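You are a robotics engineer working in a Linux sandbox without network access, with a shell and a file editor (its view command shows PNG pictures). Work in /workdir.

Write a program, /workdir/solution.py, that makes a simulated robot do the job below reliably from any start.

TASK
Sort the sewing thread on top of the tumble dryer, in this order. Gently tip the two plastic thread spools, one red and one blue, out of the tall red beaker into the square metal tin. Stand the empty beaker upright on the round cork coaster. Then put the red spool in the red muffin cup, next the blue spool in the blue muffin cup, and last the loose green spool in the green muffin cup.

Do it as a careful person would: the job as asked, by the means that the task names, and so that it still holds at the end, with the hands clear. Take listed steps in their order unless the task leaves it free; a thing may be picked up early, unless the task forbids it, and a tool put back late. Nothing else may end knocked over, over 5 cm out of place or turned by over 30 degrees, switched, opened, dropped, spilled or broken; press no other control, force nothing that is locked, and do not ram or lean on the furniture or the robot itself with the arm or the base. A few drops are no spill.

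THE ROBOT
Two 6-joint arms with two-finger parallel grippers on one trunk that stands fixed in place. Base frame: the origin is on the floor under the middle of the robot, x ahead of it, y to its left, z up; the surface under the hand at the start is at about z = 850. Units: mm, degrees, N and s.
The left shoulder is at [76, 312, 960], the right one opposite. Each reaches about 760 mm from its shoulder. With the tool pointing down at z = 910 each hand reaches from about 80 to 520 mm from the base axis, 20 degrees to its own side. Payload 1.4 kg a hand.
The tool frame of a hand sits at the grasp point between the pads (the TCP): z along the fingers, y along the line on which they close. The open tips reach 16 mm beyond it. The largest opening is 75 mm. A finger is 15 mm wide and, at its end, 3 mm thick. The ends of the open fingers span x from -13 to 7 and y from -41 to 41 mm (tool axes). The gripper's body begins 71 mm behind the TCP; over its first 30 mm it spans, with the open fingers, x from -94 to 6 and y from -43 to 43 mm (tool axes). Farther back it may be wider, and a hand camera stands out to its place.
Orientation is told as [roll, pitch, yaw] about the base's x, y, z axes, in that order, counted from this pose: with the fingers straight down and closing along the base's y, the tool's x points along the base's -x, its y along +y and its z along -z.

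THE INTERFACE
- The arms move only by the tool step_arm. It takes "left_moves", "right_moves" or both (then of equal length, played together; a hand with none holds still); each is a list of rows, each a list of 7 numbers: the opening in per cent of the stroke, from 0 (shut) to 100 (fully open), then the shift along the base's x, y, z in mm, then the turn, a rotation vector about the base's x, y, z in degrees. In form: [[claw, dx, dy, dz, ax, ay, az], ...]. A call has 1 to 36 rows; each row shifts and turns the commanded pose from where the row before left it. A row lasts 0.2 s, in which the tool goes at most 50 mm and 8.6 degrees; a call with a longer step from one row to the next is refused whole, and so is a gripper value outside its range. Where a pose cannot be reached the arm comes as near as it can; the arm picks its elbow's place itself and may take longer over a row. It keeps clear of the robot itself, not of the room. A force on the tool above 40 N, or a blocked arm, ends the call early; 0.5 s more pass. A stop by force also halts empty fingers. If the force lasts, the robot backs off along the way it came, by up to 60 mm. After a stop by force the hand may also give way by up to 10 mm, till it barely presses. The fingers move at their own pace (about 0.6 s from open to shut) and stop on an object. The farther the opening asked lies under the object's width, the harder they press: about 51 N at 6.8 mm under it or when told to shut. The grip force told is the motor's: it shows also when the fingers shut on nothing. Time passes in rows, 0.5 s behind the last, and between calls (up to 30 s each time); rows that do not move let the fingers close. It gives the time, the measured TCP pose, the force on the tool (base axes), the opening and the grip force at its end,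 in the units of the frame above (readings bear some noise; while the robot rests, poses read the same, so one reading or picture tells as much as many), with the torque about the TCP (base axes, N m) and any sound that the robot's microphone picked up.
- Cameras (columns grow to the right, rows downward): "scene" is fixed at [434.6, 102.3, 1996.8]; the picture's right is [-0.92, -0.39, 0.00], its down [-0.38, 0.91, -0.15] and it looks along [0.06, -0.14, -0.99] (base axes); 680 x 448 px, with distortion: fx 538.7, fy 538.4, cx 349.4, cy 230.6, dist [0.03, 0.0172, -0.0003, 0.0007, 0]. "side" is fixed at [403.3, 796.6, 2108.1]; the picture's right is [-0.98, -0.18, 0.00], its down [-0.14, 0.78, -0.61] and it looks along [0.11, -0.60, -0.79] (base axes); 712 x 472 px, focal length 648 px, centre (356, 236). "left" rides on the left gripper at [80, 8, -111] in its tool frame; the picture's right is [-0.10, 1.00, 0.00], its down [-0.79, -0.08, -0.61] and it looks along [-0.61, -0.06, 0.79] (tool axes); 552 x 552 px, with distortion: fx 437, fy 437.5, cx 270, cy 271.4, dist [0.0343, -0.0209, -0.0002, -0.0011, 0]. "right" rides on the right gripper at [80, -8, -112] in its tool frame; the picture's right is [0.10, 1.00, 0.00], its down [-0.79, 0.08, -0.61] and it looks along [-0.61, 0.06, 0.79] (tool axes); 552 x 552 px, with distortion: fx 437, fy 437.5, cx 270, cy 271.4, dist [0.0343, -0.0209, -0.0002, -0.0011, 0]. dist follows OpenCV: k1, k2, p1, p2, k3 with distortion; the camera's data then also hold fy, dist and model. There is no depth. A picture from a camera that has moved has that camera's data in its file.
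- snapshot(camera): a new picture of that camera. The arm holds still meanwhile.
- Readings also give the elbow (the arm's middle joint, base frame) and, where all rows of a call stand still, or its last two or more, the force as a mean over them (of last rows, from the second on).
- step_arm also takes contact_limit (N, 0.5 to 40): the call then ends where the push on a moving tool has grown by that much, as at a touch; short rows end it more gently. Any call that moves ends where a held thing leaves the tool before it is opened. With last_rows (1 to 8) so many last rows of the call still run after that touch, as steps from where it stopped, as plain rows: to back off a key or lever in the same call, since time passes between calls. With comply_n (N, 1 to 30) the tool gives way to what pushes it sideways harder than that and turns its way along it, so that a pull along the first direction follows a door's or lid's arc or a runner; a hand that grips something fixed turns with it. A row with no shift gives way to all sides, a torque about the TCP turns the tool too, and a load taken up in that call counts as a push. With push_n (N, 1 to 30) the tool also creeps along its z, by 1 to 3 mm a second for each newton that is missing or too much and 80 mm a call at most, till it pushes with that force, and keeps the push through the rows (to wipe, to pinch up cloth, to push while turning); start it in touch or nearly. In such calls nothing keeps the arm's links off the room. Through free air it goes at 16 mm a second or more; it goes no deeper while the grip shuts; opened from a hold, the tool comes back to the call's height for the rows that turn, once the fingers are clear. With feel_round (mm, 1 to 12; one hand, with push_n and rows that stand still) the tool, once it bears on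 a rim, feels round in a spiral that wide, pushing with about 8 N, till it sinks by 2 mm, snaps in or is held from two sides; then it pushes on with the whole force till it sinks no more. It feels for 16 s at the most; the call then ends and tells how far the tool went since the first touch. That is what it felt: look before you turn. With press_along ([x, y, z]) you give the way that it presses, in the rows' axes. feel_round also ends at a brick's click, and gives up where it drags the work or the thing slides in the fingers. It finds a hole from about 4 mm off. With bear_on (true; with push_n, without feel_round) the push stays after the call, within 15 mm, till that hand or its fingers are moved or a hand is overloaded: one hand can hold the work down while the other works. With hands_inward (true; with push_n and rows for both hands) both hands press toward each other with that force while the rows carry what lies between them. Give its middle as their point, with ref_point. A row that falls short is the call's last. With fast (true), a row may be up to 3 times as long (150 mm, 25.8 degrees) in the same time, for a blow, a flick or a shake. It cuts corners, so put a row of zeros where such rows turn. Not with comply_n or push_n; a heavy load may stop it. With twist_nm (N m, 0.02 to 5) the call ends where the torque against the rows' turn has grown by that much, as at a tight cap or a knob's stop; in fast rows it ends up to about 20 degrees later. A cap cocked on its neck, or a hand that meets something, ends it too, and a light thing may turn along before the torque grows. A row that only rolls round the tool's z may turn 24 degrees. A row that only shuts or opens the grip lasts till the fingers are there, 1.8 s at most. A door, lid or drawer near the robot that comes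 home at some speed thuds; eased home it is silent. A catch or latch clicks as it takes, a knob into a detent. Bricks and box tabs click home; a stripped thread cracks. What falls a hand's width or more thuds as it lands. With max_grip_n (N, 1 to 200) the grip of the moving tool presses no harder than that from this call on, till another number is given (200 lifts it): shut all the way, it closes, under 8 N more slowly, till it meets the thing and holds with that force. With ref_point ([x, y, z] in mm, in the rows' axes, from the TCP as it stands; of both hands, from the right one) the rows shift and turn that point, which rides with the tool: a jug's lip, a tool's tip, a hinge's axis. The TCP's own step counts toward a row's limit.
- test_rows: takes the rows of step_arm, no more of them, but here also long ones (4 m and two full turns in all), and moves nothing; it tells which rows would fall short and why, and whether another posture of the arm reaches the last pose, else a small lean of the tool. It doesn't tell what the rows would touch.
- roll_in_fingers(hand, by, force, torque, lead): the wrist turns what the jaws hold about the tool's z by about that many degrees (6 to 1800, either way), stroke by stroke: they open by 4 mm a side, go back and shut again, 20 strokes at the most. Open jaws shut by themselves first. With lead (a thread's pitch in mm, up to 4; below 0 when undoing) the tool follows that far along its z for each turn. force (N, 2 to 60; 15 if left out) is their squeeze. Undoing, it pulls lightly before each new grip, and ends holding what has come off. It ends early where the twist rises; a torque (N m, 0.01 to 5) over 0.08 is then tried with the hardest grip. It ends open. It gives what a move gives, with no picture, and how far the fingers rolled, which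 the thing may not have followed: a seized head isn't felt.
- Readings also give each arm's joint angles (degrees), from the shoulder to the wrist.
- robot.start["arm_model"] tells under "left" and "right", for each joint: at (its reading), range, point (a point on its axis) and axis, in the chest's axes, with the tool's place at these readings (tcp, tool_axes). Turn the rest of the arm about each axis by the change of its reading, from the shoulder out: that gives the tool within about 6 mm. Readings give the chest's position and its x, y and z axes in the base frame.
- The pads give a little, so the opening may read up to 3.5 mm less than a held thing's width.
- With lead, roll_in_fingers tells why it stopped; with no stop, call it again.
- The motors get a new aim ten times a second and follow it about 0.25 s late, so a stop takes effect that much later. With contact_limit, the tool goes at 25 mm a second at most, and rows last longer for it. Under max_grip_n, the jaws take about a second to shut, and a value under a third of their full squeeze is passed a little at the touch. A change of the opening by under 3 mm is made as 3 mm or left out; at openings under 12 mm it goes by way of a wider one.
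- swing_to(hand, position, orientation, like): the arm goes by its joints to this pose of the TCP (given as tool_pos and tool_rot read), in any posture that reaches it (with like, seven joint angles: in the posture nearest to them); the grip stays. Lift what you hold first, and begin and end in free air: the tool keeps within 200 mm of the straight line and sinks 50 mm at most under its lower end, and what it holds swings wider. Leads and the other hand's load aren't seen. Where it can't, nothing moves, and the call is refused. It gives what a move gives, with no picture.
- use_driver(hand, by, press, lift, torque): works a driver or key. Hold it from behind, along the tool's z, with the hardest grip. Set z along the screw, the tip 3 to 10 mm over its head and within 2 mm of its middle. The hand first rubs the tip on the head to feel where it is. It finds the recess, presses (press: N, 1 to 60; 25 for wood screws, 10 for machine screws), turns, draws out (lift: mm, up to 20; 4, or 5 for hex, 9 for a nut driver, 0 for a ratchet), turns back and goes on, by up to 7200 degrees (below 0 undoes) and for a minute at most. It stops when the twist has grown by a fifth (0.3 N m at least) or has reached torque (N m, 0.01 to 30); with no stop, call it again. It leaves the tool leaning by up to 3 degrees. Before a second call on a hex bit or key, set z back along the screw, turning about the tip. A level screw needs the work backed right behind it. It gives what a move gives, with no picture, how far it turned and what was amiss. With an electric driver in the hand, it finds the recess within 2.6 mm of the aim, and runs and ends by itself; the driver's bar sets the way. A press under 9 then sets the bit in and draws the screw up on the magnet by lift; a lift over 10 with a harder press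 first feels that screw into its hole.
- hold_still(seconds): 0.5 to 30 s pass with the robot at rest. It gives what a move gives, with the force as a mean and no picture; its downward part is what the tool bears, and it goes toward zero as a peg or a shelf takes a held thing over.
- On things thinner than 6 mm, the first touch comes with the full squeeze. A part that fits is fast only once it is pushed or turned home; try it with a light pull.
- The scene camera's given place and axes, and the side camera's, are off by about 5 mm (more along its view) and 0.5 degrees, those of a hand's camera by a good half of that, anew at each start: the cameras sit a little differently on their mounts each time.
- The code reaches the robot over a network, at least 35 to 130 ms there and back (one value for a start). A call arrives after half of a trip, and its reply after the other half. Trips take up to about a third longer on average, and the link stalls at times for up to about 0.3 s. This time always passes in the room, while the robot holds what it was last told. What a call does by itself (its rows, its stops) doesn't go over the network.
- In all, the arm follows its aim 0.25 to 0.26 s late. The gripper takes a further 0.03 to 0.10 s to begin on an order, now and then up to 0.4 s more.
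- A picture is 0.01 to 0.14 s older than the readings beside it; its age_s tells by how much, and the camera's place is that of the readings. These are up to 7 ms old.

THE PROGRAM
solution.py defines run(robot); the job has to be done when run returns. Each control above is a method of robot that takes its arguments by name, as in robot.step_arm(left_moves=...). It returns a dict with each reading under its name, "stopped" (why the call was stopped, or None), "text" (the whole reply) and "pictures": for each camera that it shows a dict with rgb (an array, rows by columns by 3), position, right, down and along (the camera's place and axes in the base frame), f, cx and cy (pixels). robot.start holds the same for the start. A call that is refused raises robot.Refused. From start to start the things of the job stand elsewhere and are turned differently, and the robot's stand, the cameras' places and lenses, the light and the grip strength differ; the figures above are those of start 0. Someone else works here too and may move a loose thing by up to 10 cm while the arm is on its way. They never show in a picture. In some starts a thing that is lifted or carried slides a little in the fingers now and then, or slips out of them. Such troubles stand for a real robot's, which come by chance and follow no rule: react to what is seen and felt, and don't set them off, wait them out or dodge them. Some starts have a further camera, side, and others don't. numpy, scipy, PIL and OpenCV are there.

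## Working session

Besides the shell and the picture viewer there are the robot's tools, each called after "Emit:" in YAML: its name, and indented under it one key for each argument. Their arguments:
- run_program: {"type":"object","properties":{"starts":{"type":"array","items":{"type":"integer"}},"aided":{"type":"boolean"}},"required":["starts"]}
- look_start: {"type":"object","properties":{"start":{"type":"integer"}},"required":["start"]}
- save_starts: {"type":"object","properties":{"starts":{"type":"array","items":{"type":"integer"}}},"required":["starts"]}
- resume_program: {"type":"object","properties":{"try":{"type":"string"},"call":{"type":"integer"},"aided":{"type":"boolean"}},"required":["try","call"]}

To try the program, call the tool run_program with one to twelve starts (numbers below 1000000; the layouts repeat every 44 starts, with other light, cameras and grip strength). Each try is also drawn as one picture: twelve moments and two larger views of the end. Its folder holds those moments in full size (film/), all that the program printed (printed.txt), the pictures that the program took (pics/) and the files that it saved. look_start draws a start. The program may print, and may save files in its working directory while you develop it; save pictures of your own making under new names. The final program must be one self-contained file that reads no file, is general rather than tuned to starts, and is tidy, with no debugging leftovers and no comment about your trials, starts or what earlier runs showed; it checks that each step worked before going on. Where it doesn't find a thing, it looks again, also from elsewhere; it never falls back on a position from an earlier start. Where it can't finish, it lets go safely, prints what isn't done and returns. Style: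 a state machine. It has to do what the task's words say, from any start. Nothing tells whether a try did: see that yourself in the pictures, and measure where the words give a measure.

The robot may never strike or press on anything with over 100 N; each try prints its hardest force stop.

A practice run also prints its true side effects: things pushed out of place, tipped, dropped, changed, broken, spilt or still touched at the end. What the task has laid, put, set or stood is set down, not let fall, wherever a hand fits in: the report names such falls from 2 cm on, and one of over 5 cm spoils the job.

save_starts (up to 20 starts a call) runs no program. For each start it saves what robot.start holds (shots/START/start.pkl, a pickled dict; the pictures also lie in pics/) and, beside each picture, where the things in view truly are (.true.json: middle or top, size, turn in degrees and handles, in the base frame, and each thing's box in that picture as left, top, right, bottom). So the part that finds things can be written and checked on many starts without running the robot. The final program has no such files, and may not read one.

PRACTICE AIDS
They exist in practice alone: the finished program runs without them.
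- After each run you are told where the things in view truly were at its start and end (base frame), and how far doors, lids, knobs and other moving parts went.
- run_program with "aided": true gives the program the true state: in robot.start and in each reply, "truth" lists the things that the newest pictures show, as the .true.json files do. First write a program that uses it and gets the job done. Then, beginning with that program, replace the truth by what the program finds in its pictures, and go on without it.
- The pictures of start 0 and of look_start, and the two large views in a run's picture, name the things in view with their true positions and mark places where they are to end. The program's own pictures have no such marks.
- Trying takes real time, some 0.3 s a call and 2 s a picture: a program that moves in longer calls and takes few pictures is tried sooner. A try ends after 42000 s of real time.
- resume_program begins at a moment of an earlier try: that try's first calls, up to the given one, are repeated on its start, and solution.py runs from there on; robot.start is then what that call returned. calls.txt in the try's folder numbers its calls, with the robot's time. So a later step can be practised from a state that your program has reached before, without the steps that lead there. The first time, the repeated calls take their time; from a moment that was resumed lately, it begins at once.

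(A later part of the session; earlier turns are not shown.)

```bash
cd /workdir; cat src/p3*.py src/p4*.py
```

```text
# ----------------------------------------------------------------------------------------------
# Vision: colour evidence, silhouette search and outline tracing
# ----------------------------------------------------------------------------------------------

Trace = namedtuple("Trace", "points pixels normals weight support share pose")


def sample(image, pixels):
    """Image values at an array of pixel positions; zero beyond the border."""
    rows = pixels.reshape(len(pixels), -1, 2).astype(np.float32)
    values = [cv2.remap(image, rows[i:i + 30000], None, cv2.INTER_LINEAR) for i in range(0, len(rows), 30000)]
    return np.concatenate(values).reshape(pixels.shape[:-1] + image.shape[2:])


def in_front(points):
    return (points[..., 2] > 15) & (norm(points[..., :2]) < 1.5 * points[..., 2])


def robust_fit(residuals, mean, information, rounds=5):
    """Gauss-Newton fit with a Gaussian prior; residuals maps a stack of states to whitened errors."""
    state, probes = mean.copy(), np.vstack([np.zeros(len(mean)), 0.01 * np.eye(len(mean))])
    for _ in range(rounds):
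        values = residuals(state + probes)
        error, slope = values[0], (values[1:] - values[0]).T / 0.01
        weighted = slope.T / np.sqrt(1.0 + (error / 0.7) ** 2)
        total = weighted @ slope + information
        state = state - np.linalg.solve(total, weighted @ error + information @ (state - mean))
    misfit = (residuals(state[None]) ** 2).sum() + (state - mean) @ information @ (state - mean)
    return state, np.linalg.inv(total), misfit


class Picture:
    """A camera picture with, for each colour, evidence from -1 (not it) over 0 (unknown) to 1."""

    def __init__(self, shot):
        self.rgb = np.asarray(shot["rgb"], np.float32)
        self.focal = np.array([shot["f"], shot.get("fy", shot["f"])], float)
        self.centre = np.array([shot["cx"], shot["cy"]], float)
        self.distortion = np.asarray(shot.get("dist", np.zeros(5)), float)
        self.told_pose = shift(np.asarray(shot["position"], float))
        axes = np.array([shot["right"], shot["down"], shot["along"]], float).T
        self.told_pose[:3, :3] = Rotation.from_matrix(axes).as_matrix()
        red, green, blue = np.moveaxis(cv2.GaussianBlur(self.rgb, (0, 0), 0.8), -1, 0)
        total = red + green + blue
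        warm, leafy = (red - green) / (total + 15), (green - blue) / (total + 15)
        colours = {
            "red": ramp(warm - 2 * np.maximum(leafy, 0), 0.08, 0.24),
            "blue": ramp(-leafy - np.maximum(warm, 0), 0.06, 0.18),
            "green": ramp(np.minimum(-warm, leafy), 0.04, 0.14),
            "cork": ramp(np.minimum(warm, leafy), 0.085, 0.125) * ramp(total, 50, 100),
        }
        self.evidence = {name: it - (1 - it) * ramp(total, 20, 60) for name, it in colours.items()}
        dark = np.clip(np.log2(0.5 * np.percentile(total, 88) / (total + 1)), -1, 1.5).astype(np.float32)
        self.evidence["dark"] = dark * (np.maximum.reduce(list(colours.values())) < 0.6)

    def pixels(self, points):
        """Pixel positions of points given in the camera's frame."""
        depth = np.maximum(points[..., 2], 1.0)
        x, y = points[..., 0] / depth, points[..., 1] / depth
        k1, k2, p1, p2, k3 = self.distortion
        r2 = np.minimum(x * x + y * y, 1.5)
        radial = 1 + r2 * (k1 + r2 * (k2 + r2 * k3))
        bent = [x * radial + 2 * p1 * x * y + p2 * (r2 + 2 * x * x), y * radial + 2 * p2 * x * y + p1 * (r2 + 2 * y * y)]
        return np.stack(bent, -1) * self.focal + self.centre

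    def cover(self, solids, margin):
        """Mask of what convex solids (points in the camera's frame) cover, widened by some pixels."""
        mask = np.zeros(self.rgb.shape[:2], np.uint8)
        for points in solids:
            points = points[points[:, 2] > 12]
            if len(points) >= 3:
                cv2.fillConvexPoly(mask, cv2.convexHull(self.pixels(points).round().astype(np.int32)), 1)
        return cv2.dilate(mask, np.ones((2 * margin + 1,) * 2, np.uint8)) > 0

    def match(self, evidence, kind, poses):
        """How well the silhouette of a shape fits at each pose in the camera's frame; 1 at best."""
        corners = moved(poses, SKETCH[kind]).astype(np.float32)
        pixels = self.pixels(corners).astype(np.float32)
        farthest = (pixels @ ring(1.0, 0.0, 8 if kind == "tin" else 12)[:, :2].T.astype(np.float32)).argmax(1)
        hull = np.take_along_axis(pixels, farthest[..., None], 1)
        ahead = np.roll(hull, -1, 1) - hull
        shares = (0.1, 0.3, 0.5, 0.7, 0.9) if kind == "tin" else (0.0, 0.5)
        middle = hull.mean(1, keepdims=True)
        spokes = np.concatenate([hull + ahead * share for share in shares], 1) - middle
        band = unit(spokes) * (1.5 + norm(spokes).mean(1) * (0.05 if kind == "tin" else 0.14))[:, None, None]
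        core, inner, outer = (sample(evidence, middle + at) for at in (0.45 * spokes, spokes - band, spokes + band))
        if kind == "tin":
            length = np.tile(norm(ahead), len(shares)) + 1e-3
            each = ((inner - outer) / 2).clip(0, 0.8) * (inner * outer != 0) * ramp(inner, -0.2, 1.0) + inner.clip(-1, 0.15)
            score = (each * length).sum(1) / length.sum(1)
        else:
            score = (0.35 * (core + core.clip(None, 0)) + 0.45 * (inner + inner.clip(None, 0))
                     - 1.2 * outer.clip(0) - 0.2 * outer.clip(None, 0) * inner.clip(0)).mean(1)
        return np.where(in_front(corners).all(1), score, -1.0)

    def lacks(self, evidence, kind, pose):
        """Whether the picture plainly shows something else where a shape should be."""
        middle = SKETCH[kind].mean(0)
        points = moved(pose, middle + np.vstack([share * (SKETCH[kind] - middle) for share in (0.3, 0.7)]))
        values = sample(evidence, self.pixels(points)[:, None])[:, 0] * in_front(points)
        return (values < -0.5).mean() > 0.5 and (values > 0.3).mean() < 0.2

    def edges(self, evidence, pixels, normals, reach, dark):
        """Along each outward normal, the spot where the evidence ends, and whether there is one."""
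        offsets = np.arange(-round(reach) - 5, round(reach) + 6.0)
        values = sample(evidence, pixels[:, None] + normals[:, None] * offsets[:, None])
        windows = np.lib.stride_tricks.sliding_window_view(values, 4, 1)
        inner, outer, shown = windows[:, :-7].mean(-1), windows[:, 7:].mean(-1), (windows != 0).all(-1)
        contrast = np.minimum(inner, -outer)
        if dark:
            contrast = (inner - outer) / 2 * ramp(inner, -0.4, 0.8) * (outer < 0.7) * shown[:, :-7] * shown[:, 7:]
        offsets = offsets[5:-5]
        merit = np.minimum(contrast, 0.6) + 0.15 * (values[:, 4:-6] - values[:, 6:-4] - np.abs(offsets) / reach)
        best = merit.argmax(1)
        offset = offsets[best]
        for _ in range(2):
            across = offset[:, None] + np.arange(-3.5, 3.6, 0.5)
            light = sample(self.rgb, pixels[:, None] + normals[:, None] * across[..., None]) ** 2.2
            behind = light[:, -2:].mean(1, keepdims=True)
            step = light[:, :2].mean(1, keepdims=True) - behind
            share = ((light - behind) * step).sum(-1) / ((step * step).sum(-1) + 1e-6)
            offset = offset - 3.75 + 0.5 * share.clip(0, 1).sum(1)
        return pixels + normals * offset[:, None], contrast[np.arange(len(best)), best] > 0.3

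    def silhouette(self, kind, pose):
        """Points of a shape on its outline at a pose in the camera's frame, and the outward normals."""
        hulls = []
        for part in PARTS[kind]:
            part = part[in_front(moved(pose, part))]
            if len(part) < 4:
                return np.zeros((0, 3)), np.zeros((0, 2))
            pixels = self.pixels(moved(pose, part)).astype(np.float32)
            order = cv2.convexHull(pixels, returnPoints=False)[:, 0]
            hulls.append((part[order], pixels[order]))
        points, normals = [], []
        for corners, pixels in hulls:
            ahead = np.roll(pixels, -1, 0) - pixels
            ends = np.r_[0.0, np.cumsum(norm(ahead))]
            stops = np.arange(0.0, ends[-1] - 1e-3, np.clip(ends[-1] / 60, 3.0, 10.0))
            side = np.searchsorted(ends, stops, "right") - 1
            share = ((stops - ends[side]) / norm(ahead)[side])[:, None]
            free = np.array([all(cv2.pointPolygonTest(other, tuple(spot.tolist()), True) < -0.5
                                 for _, other in hulls if other is not pixels)
                             for spot in pixels[side] + ahead[side] * share], bool)
            points.append((corners[side] * (1 - share) + np.roll(corners, -1, 0)[side] * share)[free])
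            normals.append(unit(ahead[side, ::-1] * [1, -1])[free])
        return np.vstack(points), np.vstack(normals)

    def misses(self, poses, trace):
        """Pixels by which a traced outline is missed at each pose in the camera's frame."""
        return ((self.pixels(moved(poses, trace.points)) - trace.pixels) * trace.normals).sum(-1)

    def trace(self, evidence, outline, pose, freedom, reach, dark=False):
        """Fits an outline (a function of the pose) to the picture; None if too little of it shows."""
        twist = np.zeros(6)
        for stage in (reach, 0.6 * reach, 0.35 * reach, 0.2 * reach, 0.0):
            stage = max(stage, 2.5)
            points, normals = outline(pose @ nudge(twist))
            if len(points) < 10:
                return None
            expected = self.pixels(moved(pose @ nudge(twist), points))
            pixels, found = self.edges(evidence, expected, normals, stage, dark)
            if found.sum() < 8:
                return None
            trace = Trace(points[found], pixels[found], normals[found], 0.0, 0.0, 0.0, pose)
            information = np.diag(np.asarray(freedom, float) ** -2) * max(1.0, found.sum() / 15)
            twist = robust_fit(lambda twists: self.misses(pose @ nudge(twists), trace) * 3 / stage,
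                               np.zeros(6), information, rounds=6)[0]
        pose = pose @ nudge(twist)
        noise = np.hypot(0.8, 0.25 * self.focal[0] / np.median(moved(pose, points)[:, 2]))
        good = np.abs(self.misses(pose, trace)) < 1.2 * noise
        if good.sum() < 8:
            return None
        inner, outer = (sample(evidence, (expected + side * normals)[:, None])[:, 0] for side in (-3, 3))
        shown = (np.abs(inner) > 0.2) & (np.abs(outer) > 0.2) & ((inner < 0.5) | (outer < 0.5) | (not dark))
        weight = np.sqrt(min(1.0, 12 / good.sum())) / noise
        support = good.sum() / max(shown.sum(), good.sum(), 12)
        return Trace(trace.points[good], trace.pixels[good], trace.normals[good], weight, support,
                     good.sum() / len(points), pose)


# ----------------------------------------------------------------------------------------------
# The scene: one estimate of the things' places, the cameras' errors and the arms' errors
# ----------------------------------------------------------------------------------------------

COLOURS = ("red", "blue", "green")
WORK_MIDDLE, WORK_RADIUS = np.array([600.0, 0.0]), 440.0
SEARCH_STEP = {"beaker": 6.0, "cup": 4.0, "coaster": 5.0, "tin": 10.0, "spool": 3.0}
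GOOD_MATCH = {"beaker": 0.5, "cup": 0.55, "coaster": 0.5, "tin": 0.35, "spool": 0.5}
JOINT_PLAY = np.array([1.0, 1.0, 1.0, 0.3, 0.3, 0.3])
CUBE = np.array(grid([-1, 1], [-1, 1], [-1, 1]), float).T
Sighting = namedtuple("Sighting", "trace place rest")


class Belief:
    """A Gaussian estimate made of named blocks of numbers."""

    def __init__(self):
        self.mean, self.covariance, self.blocks = np.zeros(0), np.zeros((0, 0)), {}

    def __getitem__(self, name):
        return self.mean[self.blocks[name]]

    def sigma(self, name):
        return np.sqrt(np.diag(self.covariance))[self.blocks[name]]

    def reset(self, name, sigma, value=0.0):
        if name not in self.blocks:
            self.blocks[name] = len(self.mean) + np.arange(len(sigma))
            self.mean = np.pad(self.mean, (0, len(sigma)))
            self.covariance = np.pad(self.covariance, (0, len(sigma)))
        self.loosen(name, sigma, keep=0.0)
        self.mean[self.blocks[name]] = value

    def loosen(self, name, sigma, keep=1.0):
        """Scales a block by keep and adds doubt to it."""
        block = self.blocks[name]
        self.mean[block] *= keep
        self.covariance[block] *= keep
        self.covariance[:, block] *= keep
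        self.covariance[block, block] += np.square(sigma)

    def weigh(self, names, residuals, adopt):
        """Misfit of a measurement that depends on the named blocks; adopts it if asked to."""
        used = np.concatenate([self.blocks[name] for name in names])
        splits = np.cumsum([len(self.blocks[name]) for name in names])[:-1]
        prior = self.covariance[np.ix_(used, used)]
        information = np.linalg.inv(prior)
        state, posterior, misfit = robust_fit(
            lambda states: residuals(dict(zip(names, np.split(states, splits, -1)))), self.mean[used], information)
        if adopt:
            gain = self.covariance[:, used] @ information
            self.mean += gain @ (state - self.mean[used])
            self.covariance += gain @ (posterior - prior) @ gain.T
        return misfit


class Scene:
    """What is known of the things and of where the hands and cameras truly are."""

    def __init__(self, start):
        self.belief = Belief()
        self.tin = Thing("tin", "tin", "dark")
        self.beaker = Thing("beaker", "beaker", "red")
        self.coaster = Thing("coaster", "coaster", "cork")
        self.cups = {colour: Thing(colour + " cup", "cup", colour) for colour in COLOURS}
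        self.spools = {colour: Thing(colour + " spool", "spool", colour) for colour in COLOURS}
        self.things = [self.beaker, *self.cups.values(), self.coaster, self.tin, *self.spools.values()]
        self.spools["red"].sought = self.spools["blue"].sought = False
        self.mounts, self.last_joints, self.mount_known = {}, {}, set()
        self.counter_edge = -np.inf
        for name, shot in start["pictures"].items():
            if name in SIDE:
                self.mounts[name] = inverse(read_pose(start, name)) @ Picture(shot).told_pose
                self.last_joints[name] = read_joints(start, name)
                self.belief.reset((name, "mount"), [1.8, 1.8, 3.0, 0.25, 0.25, 0.25])
                self.belief.reset((name, "joints"), [0.7, 0.7, 0.7, 2.5, 2.5, 2.5])
                self.belief.reset((name, "foot"), [6.0, 6.0, 6.0])
                self.belief.reset((name, "play"), JOINT_PLAY)
            else:
                self.belief.reset((name, "mount"), [4.0, 4.0, 8.0, 0.4, 0.4, 0.4])

    def pose(self, thing):
        return thing.pose_at(self.belief[thing.name])

    def spot(self, thing):
        return self.belief[thing.name][:2]

    def put(self, thing, place, rest=None, doubt=40.0):
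        """Starts a thing's estimate anew at a place (x, y, yaw)."""
        thing.rest = thing.rest if rest is None else rest
        thing.located, thing.missing = True, False
        turned = thing is self.tin or thing.kind == "spool" and thing.lying
        self.belief.reset(thing.name, [doubt, doubt, 20.0 if turned else 0.01], place)

    def lose(self, thing, hint):
        """Forgets a thing's place; it will be sought round the hint first."""
        thing.located, thing.sought, thing.hint = False, True, np.array(hint[:2])

    def slide(self, thing, offset, doubt):
        self.put(thing, self.belief[thing.name] + np.r_[offset[:2], 0.0], doubt=doubt)

    def tool(self, hand, joints, state=None):
        """True pose of the tool at the given joint readings."""
        state = state or self.belief
        return shift(state[hand, "foot"]) @ tool_pose(hand, joints + state[hand, "joints"]) @ nudge(state[hand, "play"])

    def joints(self, hand, pose):
        """Joint readings at which the tool is truly at the poses, and whether they can be had."""
        state = self.belief
        joints, spare = solve_joints(hand, shift(-state[hand, "foot"]) @ pose @ inverse(nudge(state[hand, "play"])))
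        joints = joints - state[hand, "joints"]
        return joints, (spare > 0) & (joints > JOINT_LOW).all(-1) & (joints < JOINT_HIGH).all(-1)

    def camera(self, name, picture, state=None):
        state = state or self.belief
        pose = picture.told_pose
        if name in SIDE:
            pose = self.tool(name, self.last_joints[name], state) @ self.mounts[name]
        return pose @ nudge(state[name, "mount"])

    def eye(self, hand):
        """Pose of a hand's camera in its tool frame."""
        return self.mounts[hand] @ nudge(self.belief[hand, "mount"])

    def floor(self, spots):
        """Height of what a spool would lie on at some spots."""
        if not self.tin.located:
            return np.full(len(spots), TOP)
        local = moved(inverse(self.pose(self.tin)), np.c_[spots, np.zeros(len(spots))])
        return TOP + TIN_WALL * (beyond_tin_wall(local) < 0)

    def in_tin(self, thing):
        return thing.located and self.floor(self.spot(thing)[None])[0] > TOP

    def update(self, name, picture, arms):
        """Takes in a picture; returns the things that it shows."""
        if name in SIDE:
            self.follow_hand(name, picture, arms[name])
        view = inverse(self.camera(name, picture))
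        hidden = self.robot_mask(name, picture, view, arms)
        held = [arm.held for arm in arms.values()]
        sightings = {}
        for thing in self.things:
            if thing.sought and thing not in held:
                clear = ~(hidden | self.thing_mask(picture, view, thing))
                evidence = picture.evidence[thing.colour] * clear
                sighting = self.sight(name, picture, evidence, view, thing)
                if sighting:
                    sightings[thing] = sighting
                elif thing.located and thing is not self.tin:
                    thing.missing |= picture.lacks(evidence, thing.kind, view @ self.pose(thing))
        seen = self.absorb(name, picture, sightings)
        for thing in seen:
            thing.missing = False
            if thing.kind == "spool" and self.in_tin(thing):
                self.keep_inside(thing)
        for thing in {self.beaker, self.coaster}.intersection(seen):
            self.counter_edge = max(self.counter_edge, self.spot(thing)[1] + COASTER_RADIUS + 5)
        return seen

    def keep_inside(self, spool):
        """Moves the tin's estimate where a spool would otherwise reach into its wall."""
        def overlap(state):
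            pose = inverse(self.tin.pose_at(state["tin"])) @ spool.pose_at(state[spool.name])
            return (beyond_tin_wall(moved(pose, SKETCH["spool"])).max(-1, keepdims=True) + TIN_WALL).clip(0)

        if 0.5 < overlap(self.belief)[0] < 9.0:
            self.belief.loosen("tin", [2.0, 2.0, 0.3])
            self.belief.weigh(["tin", spool.name], lambda state: 4 * overlap(state), adopt=True)

    def follow_hand(self, hand, picture, arm):
        """Notes the arm's posture at a picture, and sets the camera's mount by the open fingers."""
        joints = solve_joints(hand, picture.told_pose @ inverse(self.mounts[hand]))[0]
        keep = 0.9 * np.exp(-norm(joints - self.last_joints[hand]) / 30.0)
        self.belief.loosen((hand, "play"), JOINT_PLAY * np.sqrt(1 - keep**2), keep)
        self.last_joints[hand] = joints
        if hand in self.mount_known or arm.gap < STROKE - 1:
            return
        points, directions = finger_outline()

        def outline(pose):
            ahead = picture.pixels(moved(pose, points + 0.1 * directions)) - picture.pixels(moved(pose, points))
            return points, unit(ahead[:, ::-1] * [-1, 1])

        trace = picture.trace(picture.evidence["dark"], outline, inverse(self.eye(hand)),
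                              [6, 6, 6, 0.3, 0.3, 0.3], 24, dark=True)
        if trace and trace.share > 0.7:
            self.belief.weigh([(hand, "mount")], lambda state: 2 * trace.weight * picture.misses(
                inverse(self.mounts[hand] @ nudge(state[hand, "mount"])), trace), adopt=True)
            self.mount_known.add(hand)

    def review_hold(self, hand, picture, arm):
        """Corrects a hold that has clearly slid or swung between the pads; False if nothing is there."""
        view, kind = inverse(self.eye(hand)), arm.held.kind
        evidence = picture.evidence[arm.held.colour] * ~picture.cover([moved(view, part) for part in hand_solids(arm.gap)], 4)

        def outline(tool):
            points, normals = picture.silhouette(kind, tool @ arm.hold)
            return moved(arm.hold, points), normals

        for reach in (5.0, 12.0):
            trace = picture.trace(evidence, outline, view, [reach, 0.7, reach, 0.7, 1.5 * reach, 0.7], 3.5 * reach)
            if trace and trace.support > 0.7 and len(trace.points) >= 15:
                hold = inverse(view) @ trace.pose @ arm.hold
                if norm(moved(hold, SKETCH[kind]) - moved(arm.hold, SKETCH[kind])).max() > 5.0:
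                    arm.hold = hold
                return True
        return not picture.lacks(evidence, kind, view @ arm.hold)

    def robot_mask(self, name, picture, view, arms):
        """The part of a picture that the arms and what they hold cover."""
        solids = []
        for hand, arm in arms.items():
            tool = view @ self.tool(hand, self.last_joints[hand] if hand == name else arm.joints)
            solids += [moved(tool, part) for part in hand_solids(arm.gap)]
            if arm.held:
                solids.append(moved(tool @ arm.hold, 1.1 * np.vstack(PARTS[arm.held.kind])))
            if hand != name:
                knots = [origin(frame) for frame in arm_frames(hand, arm.joints)[:4]]
                solids += [moved(view, np.vstack([a + 45 * CUBE, b + 45 * CUBE])) for a, b in zip(knots, knots[1:])]
                solids += [moved(tool, ball[:3] + ball[3] * CUBE) for ball in BODY_BALLS]
        return picture.cover(solids, 6 if name in SIDE else 4)

    def thing_mask(self, picture, view, thing):
        """The part of a picture in which other things hide a thing or could be taken for it."""
        eye = origin(inverse(view))
        solids = []
        for other in self.things:
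            if other is thing or not other.located or other is self.coaster:
                continue
            pose = self.pose(other)
            if other is self.tin:
                for wall in pose @ turn(2, [0, 90, 180, 270]):
                    beyond = moved(inverse(wall), np.array([eye, origin(self.pose(thing)) if thing.located else eye]))
                    if (beyond[0, 0] - TIN_HALF) * (beyond[1, 0] - TIN_HALF) < 0:
                        face = np.array(grid([TIN_HALF], np.linspace(-TIN_HALF, TIN_HALF, 21), [0.0, TIN_HEIGHT])).T
                        solids.append(moved(view @ wall, face))
            elif other.colour == thing.colour and other.kind == "spool":
                continue
            elif (other.colour == thing.colour or thing is self.coaster or not thing.located and thing.kind == "spool" and other.kind != "spool"
                  or thing.located and norm(self.spot(other) - eye[:2]) < norm(self.spot(thing) - eye[:2])):
                solids.append(moved(view @ pose, np.vstack(PARTS[other.kind])))
        return picture.cover(solids, 2)

    def search(self, picture, evidence, view, thing, centre, radius):
        """The best score of a thing's silhouette around a spot, with that place and rest."""
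        step = min(SEARCH_STEP[thing.kind], radius / 3)
        offsets = np.arange(-radius, radius + 1, step)
        spots = np.array(grid(offsets, offsets)).T
        spots = centre + spots[norm(spots) <= radius + 1]
        if thing is not self.tin:
            middle = moved(view, np.c_[spots, np.full(len(spots), TOP + np.ptp(SKETCH[thing.kind][:, 2]) / 2.5)])
            spots = spots[in_front(middle) & (sample(evidence, picture.pixels(middle)[:, None])[:, 0] > 0.3)]
            spots = spots[::1 + len(spots) // 3000]
        attitudes, floors = [(thing.rest, np.arange(0.0, 90.0, 0.6 * step) if thing is self.tin else [0.0])], 0 * spots[:, 0]
        if thing.kind == "spool":
            attitudes = [(spool_rest(False), [0.0]), (spool_rest(True), np.arange(0.0, 180.0, 15.0))]
            floors = self.floor(spots)
        results = []
        for rest, yaws in attitudes if len(spots) else []:
            scores = np.array([picture.match(evidence, thing.kind, view @ shift(*spots.T, floors) @ turn(2, yaw) @ rest)
                               for yaw in yaws])
            row, column = np.unravel_index(scores.argmax(), scores.shape)
            results.append((scores[row, column], np.r_[spots[column], yaws[row]], shift(floors[column] * UP) @ rest))
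        return sorted(results, key=lambda result: -result[0])

    def sight(self, name, picture, evidence, view, thing):
        """A thing's outline in a picture, sought where it was and else all around."""
        unsure = name in SIDE and self.belief.sigma((name, "joints"))[3] > 2.0
        options = []

        def consider(place, rest, reach, as_before):
            pose = view @ shift(*place[:2], 0.0) @ turn(2, place[2]) @ rest
            size = picture.focal[0] / max(norm(origin(pose)), 120.0)
            sway = 8.0 if thing.kind == "spool" else 3.0 if unsure or not as_before else 1.0
            trace = picture.trace(evidence, lambda at: picture.silhouette(thing.kind, at), pose,
                                  [1.5 * reach] * 3 + [sway] * 3, max(4.0, reach * size), thing is self.tin)
            if trace and trace.support > 0.55:
                trust = (1.0 if name in SIDE else 0.4) * (0.4 if thing is self.tin else 1.0)
                merit = trace.support + trace.share + as_before * (0.15 if size > 1.6 else 0.6)
                options.append((merit, Sighting(trace._replace(weight=trust * trace.weight), place, rest)))

        regions = [(WORK_MIDDLE, WORK_RADIUS)] if thing.missing or not thing.located else []
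        if not thing.located and thing.hint is not None:
            regions.insert(0, (thing.hint, 130.0))
        if thing.located:
            regions[:0] = [(self.spot(thing), 60.0 if unsure else 24.0), (self.spot(thing), 130.0)]
            if not unsure and self.belief.sigma(thing.name)[:2].max() < 8:
                consider(self.belief[thing.name], thing.rest, 5.0, True)
        if not (options and options[0][1].trace.support > 0.75 and thing.kind != "spool"):
            for centre, radius in regions:
                for score, place, rest in self.search(picture, evidence, view, thing, centre, radius):
                    if score > GOOD_MATCH[thing.kind]:
                        consider(place, rest, SEARCH_STEP[thing.kind], False)
                if any(sighting.trace.support > 0.7 for _, sighting in options):
                    break
        if not options:
            return None
        sighting = max(options, key=lambda option: option[0])[1]
        if not thing.located:
            self.put(thing, sighting.place, sighting.rest)
        return sighting

    def absorb(self, name, picture, sightings):
        """Adopts the outlines of one picture; a clear one that contradicts the rest has been moved."""
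        parts = ("mount", "joints", "foot", "play") if name in SIDE else ("mount",)

        def weigh(things, adopt=False):
            def residuals(state):
                view = inverse(self.camera(name, picture, state))
                return np.hstack([sightings[thing].trace.weight * picture.misses(
                    view @ thing.pose_at(state[thing.name]), sightings[thing].trace) for thing in things])
            blocks = [(name, part) for part in parts] + [thing.name for thing in things]
            return self.belief.weigh(blocks, residuals, adopt) if things else 0.0

        for thing, (_, place, rest) in sightings.items():
            period = 90.0 if thing is self.tin else 180.0
            turned = (place[2] - self.belief[thing.name][2] + period / 2) % period - period / 2
            if np.abs(rest - thing.rest).max() > 0.5 or abs(turned) > 20:
                self.put(thing, place, rest)
            else:
                self.belief.mean[self.belief.blocks[thing.name][2]] = place[2] - turned
                self.belief.loosen(thing.name, [1.0, 1.0, 3.0] if thing.kind == "spool" else [0.3, 0.3, 0.1])
        steady, odd = list(sightings), []
        while weigh(steady) > 20 + 7 * len(steady):
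            odd.append(min(steady, key=lambda thing: weigh([other for other in steady if other is not thing])))
            steady.remove(odd[-1])
        for thing in odd:
            trace, place, rest = sightings[thing]
            far = norm(place[:2] - self.spot(thing)) > 20
            if trace.support > (0.65 if far else 0.8) and trace.share > (0.3 if far else 0.5):
                self.put(thing, place, rest)
                if weigh(steady + [thing]) < weigh(steady) + 30:
                    steady.append(thing)
        weigh(steady, adopt=True)
        return steady
```

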